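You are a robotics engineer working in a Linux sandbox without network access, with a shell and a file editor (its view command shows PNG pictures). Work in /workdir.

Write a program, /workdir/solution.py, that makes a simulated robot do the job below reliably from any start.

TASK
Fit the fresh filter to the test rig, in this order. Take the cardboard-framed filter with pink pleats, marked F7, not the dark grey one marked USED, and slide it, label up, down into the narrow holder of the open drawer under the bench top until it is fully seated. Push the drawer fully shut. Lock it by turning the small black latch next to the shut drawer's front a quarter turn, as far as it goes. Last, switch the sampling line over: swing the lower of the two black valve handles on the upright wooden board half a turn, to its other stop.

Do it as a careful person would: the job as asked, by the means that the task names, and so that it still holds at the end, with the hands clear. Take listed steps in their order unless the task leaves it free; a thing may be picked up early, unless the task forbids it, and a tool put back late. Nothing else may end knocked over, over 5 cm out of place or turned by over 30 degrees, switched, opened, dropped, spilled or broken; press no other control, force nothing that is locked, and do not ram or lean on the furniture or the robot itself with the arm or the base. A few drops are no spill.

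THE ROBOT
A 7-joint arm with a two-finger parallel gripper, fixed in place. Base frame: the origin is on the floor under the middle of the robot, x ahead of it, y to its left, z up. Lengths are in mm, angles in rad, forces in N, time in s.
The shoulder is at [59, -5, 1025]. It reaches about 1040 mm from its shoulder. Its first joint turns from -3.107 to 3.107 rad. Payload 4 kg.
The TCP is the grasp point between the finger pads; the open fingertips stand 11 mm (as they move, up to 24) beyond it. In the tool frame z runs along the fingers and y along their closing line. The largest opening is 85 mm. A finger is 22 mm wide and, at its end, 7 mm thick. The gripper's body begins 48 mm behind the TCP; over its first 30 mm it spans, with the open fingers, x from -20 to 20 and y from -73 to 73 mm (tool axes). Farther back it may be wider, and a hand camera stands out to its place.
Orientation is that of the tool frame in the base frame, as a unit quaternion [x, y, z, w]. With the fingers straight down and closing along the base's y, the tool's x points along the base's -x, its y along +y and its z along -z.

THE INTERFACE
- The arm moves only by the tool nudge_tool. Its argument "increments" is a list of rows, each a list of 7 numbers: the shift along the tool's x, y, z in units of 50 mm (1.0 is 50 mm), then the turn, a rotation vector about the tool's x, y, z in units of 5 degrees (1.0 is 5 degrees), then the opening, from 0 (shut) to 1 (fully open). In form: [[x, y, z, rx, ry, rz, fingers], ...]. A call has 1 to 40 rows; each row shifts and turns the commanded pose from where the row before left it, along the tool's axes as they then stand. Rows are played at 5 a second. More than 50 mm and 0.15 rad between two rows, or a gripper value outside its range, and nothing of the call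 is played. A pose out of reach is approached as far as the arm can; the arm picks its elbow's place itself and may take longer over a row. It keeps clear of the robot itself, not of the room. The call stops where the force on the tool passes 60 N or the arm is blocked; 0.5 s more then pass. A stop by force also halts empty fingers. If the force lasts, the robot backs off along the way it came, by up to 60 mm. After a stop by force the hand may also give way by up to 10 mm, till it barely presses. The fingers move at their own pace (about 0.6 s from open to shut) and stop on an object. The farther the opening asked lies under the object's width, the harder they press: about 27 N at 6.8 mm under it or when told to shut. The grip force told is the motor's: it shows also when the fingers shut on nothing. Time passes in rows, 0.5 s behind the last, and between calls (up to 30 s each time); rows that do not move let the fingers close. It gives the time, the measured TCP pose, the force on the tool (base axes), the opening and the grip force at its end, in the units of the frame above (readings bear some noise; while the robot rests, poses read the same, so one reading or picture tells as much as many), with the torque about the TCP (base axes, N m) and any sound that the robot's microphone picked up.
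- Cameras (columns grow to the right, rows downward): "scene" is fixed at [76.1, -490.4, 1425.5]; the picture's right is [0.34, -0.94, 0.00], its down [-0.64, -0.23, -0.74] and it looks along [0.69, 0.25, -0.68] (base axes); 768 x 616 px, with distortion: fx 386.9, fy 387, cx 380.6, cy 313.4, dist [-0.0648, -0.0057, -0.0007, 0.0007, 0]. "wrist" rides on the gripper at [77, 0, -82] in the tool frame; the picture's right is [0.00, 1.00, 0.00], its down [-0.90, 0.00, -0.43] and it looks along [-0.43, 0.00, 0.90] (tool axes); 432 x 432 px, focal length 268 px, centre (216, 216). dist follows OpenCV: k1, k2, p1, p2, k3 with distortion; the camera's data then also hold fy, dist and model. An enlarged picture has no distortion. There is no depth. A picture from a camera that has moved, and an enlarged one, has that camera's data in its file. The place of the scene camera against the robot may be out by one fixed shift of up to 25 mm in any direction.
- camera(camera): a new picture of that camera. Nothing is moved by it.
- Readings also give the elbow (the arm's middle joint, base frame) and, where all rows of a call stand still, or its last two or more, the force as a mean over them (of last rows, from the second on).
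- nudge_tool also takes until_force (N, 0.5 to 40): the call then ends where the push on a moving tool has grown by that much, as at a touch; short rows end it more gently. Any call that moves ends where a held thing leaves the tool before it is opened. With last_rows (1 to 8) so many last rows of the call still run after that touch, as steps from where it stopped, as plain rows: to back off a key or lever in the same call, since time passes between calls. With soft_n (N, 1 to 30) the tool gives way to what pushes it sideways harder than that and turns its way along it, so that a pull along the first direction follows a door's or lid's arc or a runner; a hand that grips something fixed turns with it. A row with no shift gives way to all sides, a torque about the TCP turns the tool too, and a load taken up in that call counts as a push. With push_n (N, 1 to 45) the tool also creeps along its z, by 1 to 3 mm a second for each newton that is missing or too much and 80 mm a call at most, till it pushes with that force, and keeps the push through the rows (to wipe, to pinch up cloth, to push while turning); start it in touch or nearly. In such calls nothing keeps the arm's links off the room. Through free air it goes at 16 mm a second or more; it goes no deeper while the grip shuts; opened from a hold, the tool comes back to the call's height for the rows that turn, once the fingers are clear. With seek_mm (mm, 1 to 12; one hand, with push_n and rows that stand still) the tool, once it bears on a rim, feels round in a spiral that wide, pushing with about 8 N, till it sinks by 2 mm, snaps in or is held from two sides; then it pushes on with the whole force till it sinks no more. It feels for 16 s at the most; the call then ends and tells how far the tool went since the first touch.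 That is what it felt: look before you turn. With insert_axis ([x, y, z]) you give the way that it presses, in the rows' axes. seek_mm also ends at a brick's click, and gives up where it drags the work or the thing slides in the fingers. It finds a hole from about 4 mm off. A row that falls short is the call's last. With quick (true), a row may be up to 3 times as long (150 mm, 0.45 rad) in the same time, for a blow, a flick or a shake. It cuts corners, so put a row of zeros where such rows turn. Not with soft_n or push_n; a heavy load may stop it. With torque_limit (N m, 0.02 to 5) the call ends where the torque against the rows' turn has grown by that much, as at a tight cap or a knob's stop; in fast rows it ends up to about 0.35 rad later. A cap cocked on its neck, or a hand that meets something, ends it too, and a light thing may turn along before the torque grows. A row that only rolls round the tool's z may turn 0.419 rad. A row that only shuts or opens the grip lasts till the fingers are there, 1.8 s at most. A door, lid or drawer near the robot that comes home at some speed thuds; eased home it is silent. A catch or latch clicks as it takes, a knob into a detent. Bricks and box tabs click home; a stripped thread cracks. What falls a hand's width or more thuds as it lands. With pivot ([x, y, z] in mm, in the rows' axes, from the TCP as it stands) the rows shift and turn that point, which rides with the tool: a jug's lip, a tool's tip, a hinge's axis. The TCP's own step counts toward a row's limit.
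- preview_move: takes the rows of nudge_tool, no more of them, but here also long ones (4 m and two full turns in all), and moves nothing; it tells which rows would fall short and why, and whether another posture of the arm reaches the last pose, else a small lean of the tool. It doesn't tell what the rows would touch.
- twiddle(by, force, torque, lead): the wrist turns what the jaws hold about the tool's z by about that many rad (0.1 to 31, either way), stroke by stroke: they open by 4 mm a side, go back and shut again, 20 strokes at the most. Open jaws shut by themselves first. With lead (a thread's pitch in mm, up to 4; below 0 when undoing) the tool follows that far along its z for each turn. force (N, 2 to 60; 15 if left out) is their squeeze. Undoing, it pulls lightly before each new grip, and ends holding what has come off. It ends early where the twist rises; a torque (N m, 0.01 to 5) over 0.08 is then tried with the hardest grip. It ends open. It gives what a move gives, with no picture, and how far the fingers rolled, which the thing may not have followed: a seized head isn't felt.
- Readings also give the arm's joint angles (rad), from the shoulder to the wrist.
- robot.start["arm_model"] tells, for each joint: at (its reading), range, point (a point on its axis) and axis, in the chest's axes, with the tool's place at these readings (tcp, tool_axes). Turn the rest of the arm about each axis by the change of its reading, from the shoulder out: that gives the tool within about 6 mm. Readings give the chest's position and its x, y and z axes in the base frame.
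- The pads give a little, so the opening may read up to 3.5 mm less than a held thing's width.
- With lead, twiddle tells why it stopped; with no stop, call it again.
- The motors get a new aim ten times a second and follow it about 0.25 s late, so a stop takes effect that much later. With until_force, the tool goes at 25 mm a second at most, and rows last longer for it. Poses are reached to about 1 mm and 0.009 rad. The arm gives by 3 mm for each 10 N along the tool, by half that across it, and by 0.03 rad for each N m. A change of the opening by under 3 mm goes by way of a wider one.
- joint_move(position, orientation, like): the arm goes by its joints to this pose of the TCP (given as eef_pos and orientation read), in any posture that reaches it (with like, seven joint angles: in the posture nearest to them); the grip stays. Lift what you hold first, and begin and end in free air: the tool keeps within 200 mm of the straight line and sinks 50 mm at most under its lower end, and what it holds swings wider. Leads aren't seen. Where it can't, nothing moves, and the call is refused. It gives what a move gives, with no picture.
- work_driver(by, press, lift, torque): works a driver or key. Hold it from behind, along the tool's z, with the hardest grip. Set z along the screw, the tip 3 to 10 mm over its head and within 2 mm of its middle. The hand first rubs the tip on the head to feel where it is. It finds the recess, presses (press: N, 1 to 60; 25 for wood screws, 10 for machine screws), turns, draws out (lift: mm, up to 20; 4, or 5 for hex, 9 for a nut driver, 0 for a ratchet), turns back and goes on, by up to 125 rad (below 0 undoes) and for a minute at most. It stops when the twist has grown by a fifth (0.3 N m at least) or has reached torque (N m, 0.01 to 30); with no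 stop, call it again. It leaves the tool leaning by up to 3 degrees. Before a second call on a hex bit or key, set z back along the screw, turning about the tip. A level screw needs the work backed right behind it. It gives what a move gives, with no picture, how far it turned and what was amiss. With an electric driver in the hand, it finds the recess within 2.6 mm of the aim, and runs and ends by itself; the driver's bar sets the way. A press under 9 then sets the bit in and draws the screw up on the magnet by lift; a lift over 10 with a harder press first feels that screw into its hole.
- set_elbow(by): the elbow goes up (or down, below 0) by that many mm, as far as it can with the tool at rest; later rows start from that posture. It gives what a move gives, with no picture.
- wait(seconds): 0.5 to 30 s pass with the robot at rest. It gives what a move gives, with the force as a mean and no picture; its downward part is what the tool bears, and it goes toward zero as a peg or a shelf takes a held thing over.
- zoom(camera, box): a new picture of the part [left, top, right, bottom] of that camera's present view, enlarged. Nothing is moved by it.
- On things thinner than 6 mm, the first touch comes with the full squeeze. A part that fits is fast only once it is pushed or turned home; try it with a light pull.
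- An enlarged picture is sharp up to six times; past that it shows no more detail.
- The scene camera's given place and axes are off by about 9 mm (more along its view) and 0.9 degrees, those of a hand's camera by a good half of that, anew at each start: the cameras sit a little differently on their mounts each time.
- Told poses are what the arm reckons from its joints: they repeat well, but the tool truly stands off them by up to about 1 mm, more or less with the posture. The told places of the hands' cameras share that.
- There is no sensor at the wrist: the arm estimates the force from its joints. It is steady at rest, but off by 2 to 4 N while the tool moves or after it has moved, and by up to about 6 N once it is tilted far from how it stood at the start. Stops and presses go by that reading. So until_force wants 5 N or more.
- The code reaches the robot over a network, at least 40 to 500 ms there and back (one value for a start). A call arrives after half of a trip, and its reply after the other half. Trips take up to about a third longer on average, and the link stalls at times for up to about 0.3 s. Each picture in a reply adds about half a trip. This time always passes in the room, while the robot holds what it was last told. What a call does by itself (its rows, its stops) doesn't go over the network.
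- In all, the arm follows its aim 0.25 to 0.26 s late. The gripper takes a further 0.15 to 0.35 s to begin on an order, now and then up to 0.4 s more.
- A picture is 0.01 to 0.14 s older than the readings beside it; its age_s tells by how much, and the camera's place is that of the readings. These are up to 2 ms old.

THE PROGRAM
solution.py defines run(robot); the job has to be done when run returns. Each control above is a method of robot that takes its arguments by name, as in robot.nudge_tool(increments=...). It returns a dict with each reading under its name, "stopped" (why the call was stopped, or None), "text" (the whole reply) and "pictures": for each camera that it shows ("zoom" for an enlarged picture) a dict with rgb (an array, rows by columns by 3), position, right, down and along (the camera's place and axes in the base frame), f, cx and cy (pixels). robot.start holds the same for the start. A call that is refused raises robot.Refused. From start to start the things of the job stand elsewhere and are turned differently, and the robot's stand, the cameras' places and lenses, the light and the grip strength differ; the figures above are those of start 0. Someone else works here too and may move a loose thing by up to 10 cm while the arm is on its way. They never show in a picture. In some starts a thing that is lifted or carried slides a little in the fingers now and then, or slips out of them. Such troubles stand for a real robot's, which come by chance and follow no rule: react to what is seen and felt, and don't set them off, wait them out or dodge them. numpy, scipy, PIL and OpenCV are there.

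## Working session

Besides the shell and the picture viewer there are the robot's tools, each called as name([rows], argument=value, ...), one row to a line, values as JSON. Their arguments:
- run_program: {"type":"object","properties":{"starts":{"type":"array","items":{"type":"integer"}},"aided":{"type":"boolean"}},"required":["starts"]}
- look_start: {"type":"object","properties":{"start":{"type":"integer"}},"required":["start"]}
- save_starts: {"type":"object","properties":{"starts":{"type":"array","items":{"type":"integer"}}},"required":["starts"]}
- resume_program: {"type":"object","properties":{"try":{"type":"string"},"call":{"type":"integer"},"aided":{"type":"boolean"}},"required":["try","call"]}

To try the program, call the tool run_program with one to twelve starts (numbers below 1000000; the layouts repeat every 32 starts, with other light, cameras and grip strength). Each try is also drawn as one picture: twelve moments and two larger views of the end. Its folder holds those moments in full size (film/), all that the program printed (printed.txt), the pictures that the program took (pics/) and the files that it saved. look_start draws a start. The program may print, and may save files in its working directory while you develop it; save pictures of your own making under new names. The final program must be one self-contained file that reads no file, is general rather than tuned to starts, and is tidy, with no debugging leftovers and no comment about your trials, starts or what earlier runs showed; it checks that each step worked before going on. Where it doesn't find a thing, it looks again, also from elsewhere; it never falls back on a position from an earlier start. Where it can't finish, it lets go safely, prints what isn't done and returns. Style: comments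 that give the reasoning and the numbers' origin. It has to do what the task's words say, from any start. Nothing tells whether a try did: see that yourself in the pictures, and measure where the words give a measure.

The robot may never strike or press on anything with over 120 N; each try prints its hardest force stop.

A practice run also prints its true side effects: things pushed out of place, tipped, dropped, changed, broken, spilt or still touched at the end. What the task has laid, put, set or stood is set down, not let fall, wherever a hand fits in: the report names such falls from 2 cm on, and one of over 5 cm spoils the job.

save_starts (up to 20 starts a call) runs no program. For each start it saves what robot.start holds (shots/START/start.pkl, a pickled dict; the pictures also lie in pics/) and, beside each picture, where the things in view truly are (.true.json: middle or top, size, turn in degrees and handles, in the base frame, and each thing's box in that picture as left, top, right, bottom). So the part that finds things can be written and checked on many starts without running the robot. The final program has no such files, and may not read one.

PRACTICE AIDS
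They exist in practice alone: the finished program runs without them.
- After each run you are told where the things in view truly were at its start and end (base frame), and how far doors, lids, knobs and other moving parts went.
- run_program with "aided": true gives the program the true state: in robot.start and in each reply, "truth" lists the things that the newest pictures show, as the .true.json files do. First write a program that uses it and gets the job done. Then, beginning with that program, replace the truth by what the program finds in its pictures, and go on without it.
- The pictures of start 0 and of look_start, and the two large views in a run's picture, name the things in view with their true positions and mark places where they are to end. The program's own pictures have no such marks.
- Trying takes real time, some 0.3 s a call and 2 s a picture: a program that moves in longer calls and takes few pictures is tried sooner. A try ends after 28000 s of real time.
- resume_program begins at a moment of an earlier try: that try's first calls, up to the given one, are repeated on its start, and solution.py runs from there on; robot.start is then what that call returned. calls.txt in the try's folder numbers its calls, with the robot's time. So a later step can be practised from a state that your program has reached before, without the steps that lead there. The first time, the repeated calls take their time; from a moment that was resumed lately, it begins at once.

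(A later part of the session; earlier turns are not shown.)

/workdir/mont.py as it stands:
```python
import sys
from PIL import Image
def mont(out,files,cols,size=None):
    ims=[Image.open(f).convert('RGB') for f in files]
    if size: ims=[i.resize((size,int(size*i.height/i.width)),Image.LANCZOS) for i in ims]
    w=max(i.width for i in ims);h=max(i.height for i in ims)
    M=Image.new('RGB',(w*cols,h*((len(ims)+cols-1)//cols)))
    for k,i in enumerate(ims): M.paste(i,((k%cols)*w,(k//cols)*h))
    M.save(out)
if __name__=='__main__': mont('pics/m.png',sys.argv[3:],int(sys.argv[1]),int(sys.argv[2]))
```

run_program(starts=[0], aided=true)

```text
start 0: the program ran to its end; ended at 124 s after 79 calls; force stops 0; side effects: none; picture: runs/007_start0/film.png
truly, at the start (base frame, mm): fine filter middle [692.0, 302.0, 950.0], turned -12.0 degrees; filter drawer middle [541.0, 48.0, 717.0], slid to 390.0 (shut 0.0, open 390.0); drawer latch middle [733.0, 145.0, 755.0], turned to 90.0 degrees (shut 0.0, open 90.0); lower sample valve middle [665.0, 471.0, 972.0], turned to -90.0 degrees (shut -90.0, open 90.0)
truly, at the end (base frame, mm): filter drawer middle [817.0, 324.0, 717.0], slid to -0.0 (shut 0.0, open 390.0); lower sample valve middle [653.0, 483.0, 972.0], turned to 90.0 degrees (shut -90.0, open 90.0); upper pressure valve middle [655.0, 481.0, 1089.0], turned to 90.0 degrees (shut -90.0, open 90.0); valve board middle [690.0, 511.0, 1018.0], turned -45.0 degrees; downstream earth lead middle [833.0, 467.0, 995.0]; upstream sample tube middle [591.0, 680.0, 1073.0]; board earth lead middle [601.0, 676.0, 914.0]; downstream pressure tube middle [887.0, 347.0, 1099.0]; upstream clamp knob middle [564.0, 720.0, 1006.0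], turned to 0.0 degrees (shut 0.0, open 180.0); upstream pressure tube middle [512.0, 717.0, 1090.0]; valve earth lead middle [710.0, 734.0, 1000.0]; downstream sample tube middle [919.0, 310.0, 1041.0]; upstream probe carriage middle [535.0, 766.0, 993.0], slid to -0.0 (shut -20.0, open 40.0); downstream earth clip middle [968.0, 356.0, 995.0], turned -45.0 degrees; port cap middle [932.0, 604.0, 990.0], turned -45.0 degrees; upstream probe stand middle [517.0, 810.0, 1025.0], turned -45.0 degrees
truly, parts that move: filter drawer slides from 0 (shut) to 390 (open) mm: 390 at the start, -0 to 390 on the way, -0 at the end; drawer latch turns from 0 (shut) to 90 (open) degrees: 90 at the start, -0 to 90 on the way, -0 at the end; lower sample valve turns from -90 (shut) to 90 (open) degrees: -90 at the start, -90 to 90 on the way, 90 at the end; upper pressure valve turns from -90 (shut) to 90 (open) degrees: 90 at the start, 90 to 90 on the way, 90 at the end; purge key slides from 0 (shut) to 2 (open) mm: -0 at the start, -0 to -0 on the way, -0 at the end; downstream probe carriage slides from -20 (shut) to 40 (open) mm: -0 at the start, -0 to -0 on the way, -0 at the end; downstream clamp knob turns from 0 (shut) to 180 (open) degrees: 0 at the start, 0 to 0 on the way, 0 at the end; upstream probe carriage slides from -20 (shut) to 40 (open) mm: -0 at the start, -0 to -0 on the way, -0 at the end
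e board': {'name': 'valve board', 'centre': [690.0, 511.0, 1018.0], 'size': [180.0, 60.0, 236.0], 'yaw': -45.0, 'tilt': 0, 'foot_top_z': [900.0, 1136.0]}, 'upper pressure valve': {'name': 'upper pressure valve', 'centre': [655.0, 481.0, 1089.0], 'handles': [[641.0, 489.0, 1089.0]], 'moves': 'turns', 'axis': [0.71, 0.7, 0.0], 'pivot': [668.0, 490.0, 1089.0], 'now': 90.0, 'shut_open': [-90.0, 90.0]}, 'downstream earth lead': {'name': 'downstream earth lead', 'centre': [833.0, 467.0, 995.0], 'corners': [[934.0, 403.0, 990.0], [736.0, 489.0, 1018.0], [722.0, 478.0, 1020.0], [934.0, 403.0, 990.0]], 'top_z': 1020.0}, 'board earth lead': {'name': 'board earth lead', 'centre': [601.0, 676.0, 914.0], 'corners': [[587.0, 756.0, 912.0], [587.0, 756.0, 912.0], [625.0, 600.0, 933.0], [625.0, 600.0, 933.0]], 'top_z': 933.0}, 'upstream sample tube': {'name': 'upstream sample tube', 'centre': [591.0, 680.0, 1073.0], 'corners': [[516.0, 785.0, 1077.0], [516.0, 785.0, 1077.0], [669.0, 529.0, 972.0], [669.0, 529.0, 972.0]], 'top_z': 1186.0}, 'upstream clamp knob': {'name': 'upstream clamp knob', 'centre': [564.0, 720.0, 1006.0], 'handles': [[565.0, 718.0, 1006.0]], 'moves': 'turns', 'axis': [0.34, -0.94, 0.0], 'pivot': [559.0, 734.0, 1006.0], 'now': 0.0, 'shut_open': [0.0, 180.0]}, 'downstream pressure tube': {'name': 'downstream pressure tube', 'centre': [887.0, 347.0, 1099.0], 'corners': [[971.0, 316.0, 922.0], [710.0, 487.0, 1089.0], [710.0, 487.0, 1089.0], [968.0, 282.0, 1091.0]], 'top_z': 1191.0}, 'upstream pressure tube': {'name': 'upstream pressure tube', 'centre': [512.0, 717.0, 1090.0], 'corners': [[426.0, 805.0, 1052.0], [420.0, 801.0, 1095.0], [666.0, 531.0, 1089.0], [666.0, 531.0, 1089.0]], 'top_z': 1175.0}, 'downstream sample tube': {'name': 'downstream sample tube', 'centre':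 [919.0, 310.0, 1041.0], 'corners': [[1031.0, 232.0, 1156.0], [713.0, 484.0, 972.0], [713.0, 484.0, 972.0], [1026.0, 211.0, 1106.0]], 'top_z': 1168.0}, 'upstream probe carriage': {'name': 'upstream probe carriage', 'centre': [535.0, 766.0, 993.0], 'handles': [[555.0, 744.0, 1006.0]], 'moves': 'slides', 'axis': [0.0, 0.0, 1.0], 'now': -0.0, 'shut_open': [-20.0, 40.0]}, 'port cap': {'name': 'port cap', 'centre': [932.0, 604.0, 990.0], 'size': [14.0, 14.0, 17.0], 'yaw': -45.0, 'tilt': 0, 'foot_top_z': [982.0, 999.0]}, 'downstream earth clip': {'name': 'downstream earth clip', 'centre': [968.0, 356.0, 995.0], 'size': [114.0, 30.0, 22.0], 'yaw': -45.0, 'tilt': 0, 'foot_top_z': [984.0, 1006.0]}}
```

```bash
cd /workdir && cut -c1-420 runs/007_start0/printed.txt
```

```text
 t 0.0 at [  20.2 -454.  1112.5] F [0. 0. 0.] M [0.0, 0.0, 0.0] op 85.0 0.1 q [-0.1, 0.25, 0.48, 1.37, -0.12, 1.54, -2.56] None []
['fine filter', 'filter drawer', 'drawer latch', 'lower sample valve']
grip [[-0.9  0.   0.5  0. ]
 [-0.   1.  -0.   0. ]
 [-0.5 -0.  -0.9 34. ]
 [ 0.   0.   0.   1. ]]
straddle t 3.7 at [  20.3 -454.2 1112.5] F [-0.2  1.5 -0.6] M [-0.18, -0.02, 0.02] op 51.9 0.1 q [-0.1, 0.25, 0.48, 1.37, -0.12, 1.54, -2.56] None []
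ready t 8.3 at [-115.5   32.7 1062.3] F [ 0.6 -0.3 -0.5] M [-0.05, 0.12, 0.04] op 52.3 0.1 q [0.26, 0.75, 0.2, 0.84, -0.64, 1.41, -1.84] None []
astride t 10.5 at [-140.6   70.2  983.6] F [-0.6 -3.  -1.1] M [0.54, -0.06, -0.17] op 52.3 0.1 q [0.32, 0.82, 0.18, 0.94, -0.65, 1.23, -1.81] None []
shut t 13.7 at [-139.9   71.1  984. ] F [-0.  -2.1  1.7] M [0.16, -0.04, -0.12] op 35.9 26.7 q [0.32, 0.83, 0.19, 0.94, -0.65, 1.23, -1.81] None []
time_s: 13.7
eef_pos: [692.3, 302.2, 984.0]
orientation: [-0.608, 0.75, 0.162, 0.202]
contact_force: [-1.5, -1.5, 1.7]
mean force: [-1.53, -1.4, -0.08]
moment: [0.09, -0.14, -0.12]
opening: 35.9
gripper_force: 26.7
joint angles: [0.319, 0.826, 0.187, 0.935, -0.654, 1.225, -1.81]
elbow: [355.8, 91.9, 1309.0]
joints allow a turn about the tool's z of: [1.396, -5.411]
chest position: [-0.2, -0.0, 1024.9]
chest axes: [[1.0, 0.0, 0.0001], [0.0, 1.0, 0.0], [-0.0001, 0.0, 1.0]]
lift t 14.9 at [-140.1   70.1 1003.3] F [ 2.1 -1.2 -4.9] M [0.4, 0.45, -0.03] op 35.9 26.5 q [0.32, 0.82, 0.19, 0.9, -0.65, 1.27, -1.84] None []
above t 19.1 at [ -66.8 -104.3  954. ] F [-1.4  0.1 -2.1] M [0.06, -0.12, -0.05] op 35.9 26.9 q [0.22, 0.48, 0.28, 1.7, -0.77, 0.74, -1.83] None []
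over t 21.7 at [ -66.3 -116.7  831.4] F [ 1.4 -0.4 -1.5] M [0.17, 0.47, -0.03] op 35.9 26.9 q [0.05, 0.66, 0.05, 1.86, -1.08, 0.44, -1.42] None []
down t 26.0 at [ -65.6 -116.5  779.5] F [-1.8 -1.6 -1.9] M [0.29, -0.16, 0.0] op 35.9 27.5 q [-0.05, 0.78, -0.09, 1.87, -1.24, 0.31, -1.19] stopped in row 12: the force on the tool changed by as much as was asked; the commanded pose now lies on the row's line, as far along as the tool got []
time_s: 26.0
eef_pos: [612.2, 117.0, 779.5]
orientation: [-0.371, 0.892, 0.099, 0.239]
contact_force: [-2.4, 0.1, -1.9]
moment: [0.09, -0.32, 0.0]
opening: 35.9
gripper_force: 27.5
joint angles: [-0.047, 0.782, -0.091, 1.873, -1.239, 0.314, -1.192]
elbow: [356.0, -19.0, 1323.9]
joints allow a turn about the tool's z of: [1.92, -6.283]
chest position: [-0.1, -0.0, 1024.9]
chest axes: [[1.0, 0.0, 0.0], [0.0, 1.0, 0.0], [0.0, 0.0, 1.0]]
stopped in row 12: the force on the tool changed by as much as was asked; the commanded pose now lies on the row's line, as far along as the tool got
expected [ -66.1 -116.8  779. ]
open t 27.8 at [ -65.7 -116.2  779.6] F [-1.6 -1.6 -2.2] M [0.29, -0.15, 0.02] op 51.9 0.0 q [-0.04, 0.78, -0.09, 1.87, -1.24, 0.31, -1.19] None []
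up t 29.7 at [ -66.9 -117.   898.5] F [ 0.6  0.4 -1.7] M [0.16, 0.18, -0.02] op 51.9 0.0 q [0.15, 0.54, 0.2, 1.81, -0.9, 0.6, -1.65] None []
{'fine filter': {'name': 'fine filter', 'centre': [613.0, 118.0, 745.0], 'size': [36.0, 120.0, 100.0], 'yaw': -45.0, 'tilt': 0, 'foot_top_z': [695.0, 795.0]}, 'filter drawer': {'name': 'filter drawer', 'centre': [541.0, 49.0, 717.0], 'handles': [[388.0, -93.0, 750.0]], 'moves': 'slides', 'axis': [-0.71, -0.71, 0.0], 'now': 389.9, 'shut_open': [0.0, 390.0]}, 'drawer latch': {'name': 'drawer latch', 'centre': [733.0, 1
push0 t 39.3 at [ -46.  -437.2  863.2] F [ 0.8 -0.1 -3.2] M [0.38, 0.25, -0.1] op 0.0 21.6 q [-1.21, 0.77, -0.12, 2.2, -1.11, 1.04, -0.22] None []
touch t 43.3 at [ -45.7 -403.9  802.7] F [-0.1 -5.4 -2.2] M [0.66, 0.13, -0.3] op 0.0 17.0 q [-1.16, 0.96, -0.16, 2.21, -1.28, 0.92, -0.03] None []
pushing t 45.6 at [ -46.8 -313.4  802.1] F [ 0.9 -4.2 -4.4] M [0.76, 0.06, -0.33] op 0.0 17.0 q [-0.97, 0.97, -0.28, 2.23, -1.57, 0.81, 0.04] None []
pushing t 48.1 at [ -45.9 -217.   803.9] F [ 3.  -4.5 -3.1] M [0.57, 0.31, -0.08] op 0.0 16.9 q [-0.76, 1.0, -0.38, 2.18, -1.88, 0.75, 0.11] None []
pushing t 50.6 at [ -46.3 -120.   803.2] F [-0.9 -4.6 -0.9] M [0.37, -0.22, -0.4] op 0.0 17.3 q [-0.55, 1.02, -0.44, 2.05, -2.09, 0.67, 0.09] None []
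pushing t 52.7 at [-46.4 -42.  802.2] F [-1.1 -6.4 -3. ] M [0.58, -0.18, -0.51] op 0.0 16.9 q [-0.39, 1.05, -0.47, 1.89, -2.2, 0.58, 0.06] None []
home t 55.0 at [-47.6 -24.1 802.9] F [-2.4 -5.2 -1.9] M [0.63, -0.11, -0.43] op 0.0 16.4 q [-0.36, 1.06, -0.47, 1.85, -2.22, 0.56, 0.04] stopped in row 8: the force on the tool changed by as much as was asked; the commanded pose now lies on the row's line, as far along as the tool got [('heard', 'thud')]
time_s: 55.0
eef_pos: [690.3, 169.6, 802.9]
orientation: [-0.333, 0.8, 0.19, 0.462]
contact_force: [-5.4, -2.0, -1.9]
moment: [0.37, -0.52, -0.43]
opening: 0.0
gripper_force: 16.4
joint angles: [-0.358, 1.061, -0.469, 1.854, -2.215, 0.56, 0.045]
elbow: [400.0, -134.1, 1233.0]
joints allow a turn about the tool's z of: [4.189, -4.712]
chest position: [-0.2, -0.0, 1024.9]
chest axes: [[1.0, 0.0, 0.0001], [0.0, 1.0, 0.0], [-0.0001, 0.0, 1.0]]
heard: thud
stopped in row 8: the force on the tool changed by as much as was asked; the commanded pose now lies on the row's line, as far along as the tool got
expected [-46.  -22.1 802.9]
{'fine filter': {'name': 'fine filter', 'centre': [889.0, 394.0, 745.0], 'size': [36.0, 120.0, 100.0], 'yaw': -45.0, 'tilt': 0, 'foot_top_z': [695.0, 795.0]}, 'filter drawer': {'name': 'filter drawer', 'centre': [817.0, 324.0, 717.0], 'handles': [[663.0, 183.0, 750.0]], 'moves': 'slides', 'axis': [-0.71, -0.71, 0.0], 'now': -0.0, 'shut_open': [0.0, 390.0]}, 'drawer latch': {'name': 'drawer latch', 'centre': [733.0, 1
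{'fine filter': {'name': 'fine filter', 'centre': [889.0, 394.0, 745.0], 'size': [36.0, 120.0, 100.0], 'yaw': -45.0, 'tilt': 0, 'foot_top_z': [695.0, 795.0]}, 'filter drawer': {'name': 'filter drawer', 'centre': [817.0, 324.0, 717.0], 'handles': [[663.0, 183.0, 750.0]], 'moves': 'slides', 'axis': [-0.71, -0.71, 0.0], 'now': -0.0, 'shut_open': [0.0, 390.0]}, 'drawer latch': {'name': 'drawer latch', 'centre': [733.0, 1
latch t 63.9 at [   0.5 -105.6  750.1] F [-0.  -1.3 -5.1] M [0.65, 0.13, -0.2] op 24.2 0.0 q [-0.7, 1.58, -0.47, 1.67, -1.72, 1.12, -1.41] None []
on t 67.4 at [  0.3 -29.8 750.1] F [-0.7 -2.5 -4.4] M [0.71, -0.11, -0.36] op 24.2 0.0 q [-0.56, 1.6, -0.55, 1.55, -1.82, 1.04, -1.42] None []
gripped t 69.3 at [  0.4 -30.3 750. ] F [ 1.  -2.7 -4.5] M [0.76, -0.03, -0.18] op 10.1 26.8 q [-0.56, 1.6, -0.55, 1.56, -1.82, 1.04, -1.42] None []
turn t 70.4 at [  0.4 -30.3 750.2] F [ 1.9 -0.2 -3.7] M [0.37, -0.02, -0.46] op 10.1 26.6 q [-0.56, 1.59, -0.53, 1.56, -1.83, 1.05, -1.3] None []
turn t 71.6 at [  0.5 -30.3 750.2] F [ 2.7  0.3 -4.3] M [0.61, 0.08, -0.03] op 10.1 26.5 q [-0.54, 1.58, -0.5, 1.55, -1.84, 1.08, -1.05] None []
turn t 73.0 at [  0.4 -30.3 750.4] F [-0.2  0.9 -4.5] M [0.63, 0.08, -0.57] op 10.1 27.2 q [-0.52, 1.57, -0.48, 1.55, -1.85, 1.11, -0.81] None []
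turn t 74.3 at [  0.1 -30.4 750.6] F [ 4.5  1.3 -5.2] M [0.59, -0.06, -0.27] op 10.1 27.4 q [-0.5, 1.56, -0.44, 1.56, -1.88, 1.15, -0.55] None []
turn t 75.6 at [  0.  -30.4 750.6] F [ 1.8  2.1 -4.9] M [0.73, 0.06, -0.29] op 10.1 26.7 q [-0.48, 1.55, -0.4, 1.56, -1.9, 1.18, -0.3] None []
turn t 76.9 at [ -0.2 -30.5 750.6] F [ 1.3  3.3 -3.8] M [0.55, 0.11, -0.43] op 10.1 26.6 q [-0.46, 1.54, -0.38, 1.56, -1.92, 1.2, -0.05] None []
{'fine filter': {'name': 'fine filter', 'centre': [889.0, 394.0, 745.0], 'size': [36.0, 120.0, 100.0], 'yaw': -45.0, 'tilt': 0, 'foot_top_z': [695.0, 795.0]}, 'filter drawer': {'name': 'filter drawer', 'centre': [817.0, 324.0, 717.0], 'handles': [[663.0, 183.0, 750.0]], 'moves': 'slides', 'axis': [-0.71, -0.71, 0.0], 'now': -0.0, 'shut_open': [0.0, 390.0]}, 'drawer latch': {'name': 'drawer latch', 'centre': [730.0, 1
stop t 79.3 at [ -0.4 -30.4 750.4] F [ 1.3 -2.4 -4.7] M [0.71, 0.25, -0.35] op 10.1 26.9 q [-0.44, 1.54, -0.36, 1.56, -1.94, 1.22, 0.09] stopped in row 8: the torque grew by the amount asked; the commanded pose is now the measured one [('heard', 'click')]
time_s: 79.3
eef_pos: [719.2, 131.8, 750.4]
orientation: [-0.269, 0.654, 0.27, 0.654]
contact_force: [-0.8, -2.6, -4.7]
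moment: [0.68, -0.33, -0.35]
opening: 10.1
gripper_force: 26.9
joint angles: [-0.445, 1.536, -0.361, 1.56, -1.936, 1.218, 0.087]
elbow: [436.9, -186.0, 1042.0]
joints allow a turn about the tool's z of: [3.142, -3.84]
chest position: [-0.1, -0.0, 1024.9]
chest axes: [[1.0, 0.0, 0.0], [0.0, 1.0, 0.0], [0.0, 0.0, 1.0]]
heard: click
stopped in row 8: the torque grew by the amount asked; the commanded pose is now the measured one
angle [ -0.1 -89.9  -0.2]
let go t 80.8 at [ -0.4 -30.3 750.5] F [ 1.5 -1.9 -4.1] M [0.55, 0.06, -0.15] op 24.2 0.0 q [-0.44, 1.53, -0.36, 1.56, -1.94, 1.22, 0.09] None []
{'fine filter': {'name': 'fine filter', 'centre': [889.0, 394.0, 745.0], 'size': [36.0, 120.0, 100.0], 'yaw': -45.0, 'tilt': 0, 'foot_top_z': [695.0, 795.0]}, 'filter drawer': {'name': 'filter drawer', 'centre': [817.0, 324.0, 717.0], 'handles': [[663.0, 183.0, 750.0]], 'moves': 'slides', 'axis': [-0.71, -0.71, 0.0], 'now': -0.0, 'shut_open': [0.0, 390.0]}, 'drawer latch': {'name': 'drawer latch', 'centre': [730.0, 1
valve t 99.7 at [-286.2  113.6 1043.3] F [-1.3 -1.9 -4.8] M [0.62, 0.16, -0.54] op 33.5 0.1 q [0.34, 0.72, -0.33, 1.99, 0.2, -1.0, 1.69] None []
on t 104.2 at [-288.2  148.8  972.6] F [-0.8 -2.5 -3. ] M [0.34, -0.07, -0.37] op 33.5 0.0 q [0.4, 0.92, -0.29, 1.88, 0.21, -1.09, 1.72] None []
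gripped t 106.0 at [-288.1  148.4  973.4] F [-0.  -4.8 -3.1] M [0.5, 0.04, -0.26] op 26.1 26.8 q [0.4, 0.92, -0.29, 1.88, 0.21, -1.09, 1.72] None []
turn t 107.3 at [-288.1  148.6  973.3] F [-0.1 -6.6 -5.6] M [0.93, -0.04, -0.24] op 26.1 26.8 q [0.33, 0.94, -0.38, 1.88, 0.21, -1.07, 1.53] None []
turn t 109.0 at [-288.6  149.4  973.4] F [-1.1 -6.1 -2.2] M [0.29, -0.05, -0.42] op 26.1 27.1 q [0.2, 0.99, -0.59, 1.87, 0.2, -1.02, 1.19] None []
turn t 110.7 at [-289.1  149.4  972.7] F [-1.2 -3.7 -1.6] M [0.11, -0.08, 0.01] op 25.7 26.4 q [0.08, 1.09, -0.8, 1.87, 0.18, -1.0, 0.88] None []
turn t 112.3 at [-289.1  150.1  972.8] F [-3.  -4.9 -4.9] M [0.66, -0.08, -0.18] op 25.7 27.0 q [-0.02, 1.22, -1.0, 1.86, 0.15, -0.97, 0.6] None [('heard', 'click')]
turn t 114.0 at [-288.6  150.4  973.3] F [-2.1 -1.  -5.6] M [0.74, -0.06, 0.17] op 25.7 26.7 q [-0.08, 1.36, -1.19, 1.86, 0.11, -0.96, 0.32] None []
turn t 115.7 at [-287.   150.3  974.4] F [-3.3 -1.6 -4.1] M [0.69, 0.09, -0.06] op 25.7 26.3 q [-0.12, 1.52, -1.39, 1.86, 0.05, -0.95, 0.08] None []
{'fine filter': {'name': 'fine filter', 'centre': [889.0, 394.0, 745.0], 'size': [36.0, 120.0, 100.0], 'yaw': -45.0, 'tilt': 0, 'foot_top_z': [695.0, 795.0]}, 'filter drawer': {'name': 'filter drawer', 'centre': [817.0, 324.0, 717.0], 'handles': [[663.0, 183.0, 750.0]], 'moves': 'slides', 'axis': [-0.71, -0.71, 0.0], 'now': -0.0, 'shut_open': [0.0, 390.0]}, 'drawer latch': {'name': 'drawer latch', 'centre': [730.0, 1
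stop t 119.6 at [-286.   149.6  973.3] F [-1.8 -1.1 -3.6] M [0.64, -0.57, -0.14] op 26.5 27.1 q [-0.13, 1.66, -1.53, 1.86, 0.01, -0.94, -0.1] None [('heard', 'click')]
time_s: 119.6
eef_pos: [644.5, 461.0, 973.3]
orientation: [0.658, -0.325, 0.219, -0.644]
contact_force: [-2.1, 0.5, -3.6]
moment: [0.05, -0.86, -0.14]
opening: 26.5
gripper_force: 27.1
joint angles: [-0.134, 1.655, -1.527, 1.859, 0.012, -0.942, -0.098]
elbow: [474.0, -68.1, 996.1]
joints allow a turn about the tool's z of: [3.84, -6.283]
chest position: [-0.2, -0.0, 1024.9]
chest axes: [[1.0, 0.0, 0.0001], [0.0, 1.0, 0.0], [-0.0001, 0.0, 1.0]]
heard: click
angle [  -0.1 -172.    13.4]
let go t 121.0 at [-285.8  149.5  972.5] F [-0.8 -1.3 -4.7] M [0.78, 0.03, -0.4] op 33.9 0.0 q [-0.14, 1.65, -1.53, 1.86, -0.01, -0.94, -0.1] None []
{'fine filter': {'name': 'fine filter', 'centre': [889.0, 394.0, 745.0], 'size': [36.0, 120.0, 100.0], 'yaw': -45.0, 'tilt': 0, 'foot_top_z': [695.0, 795.0]}, 'filter drawer': {'name': 'filter drawer', 'centre': [817.0, 324.0, 717.0], 'handles': [[663.0, 183.0, 750.0]], 'moves': 'slides', 'axis': [-0.71, -0.71, 0.0], 'now': -0.0, 'shut_open': [0.0, 390.0]}, 'drawer latch': {'name': 'drawer latch', 'centre': [730.0, 1
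```

View /workdir/runs/007_start0/film.png

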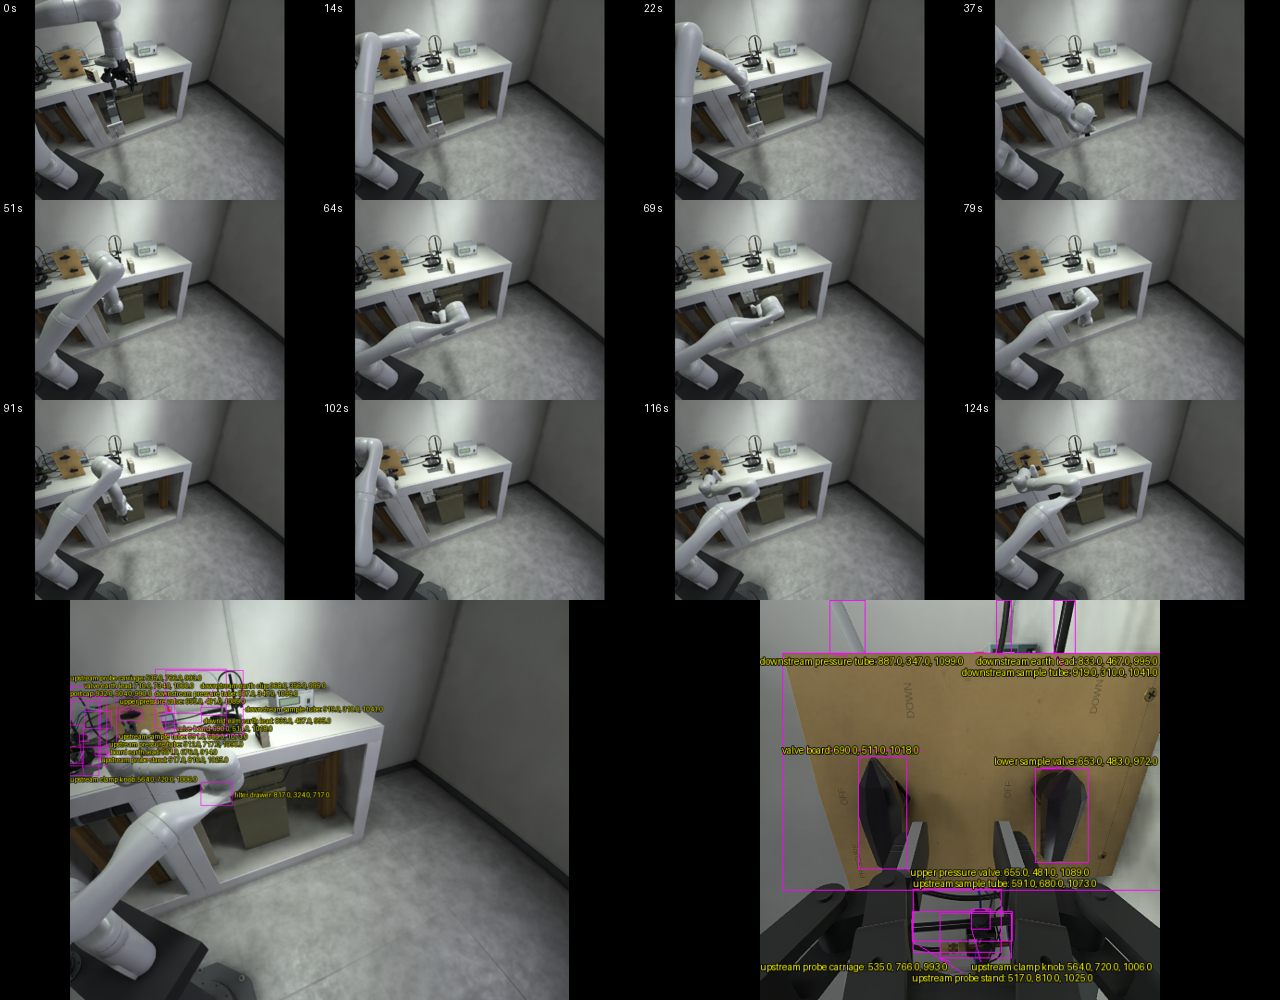

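```bash
cd /workdir/runs/007_start0 && python3 -c "
import sys; sys.path.insert(0,'/workdir')
from mont import mont
mont('/workdir/pics/m.png',['x_%s.png'%n for n in 'ready astride lift above over down up push0 home back latch0 latch2 latch4 latch5 valve0 valve1 valve2 valve3 valve4 valve5'.split()],5,380)"
```

```text
(no output)
```

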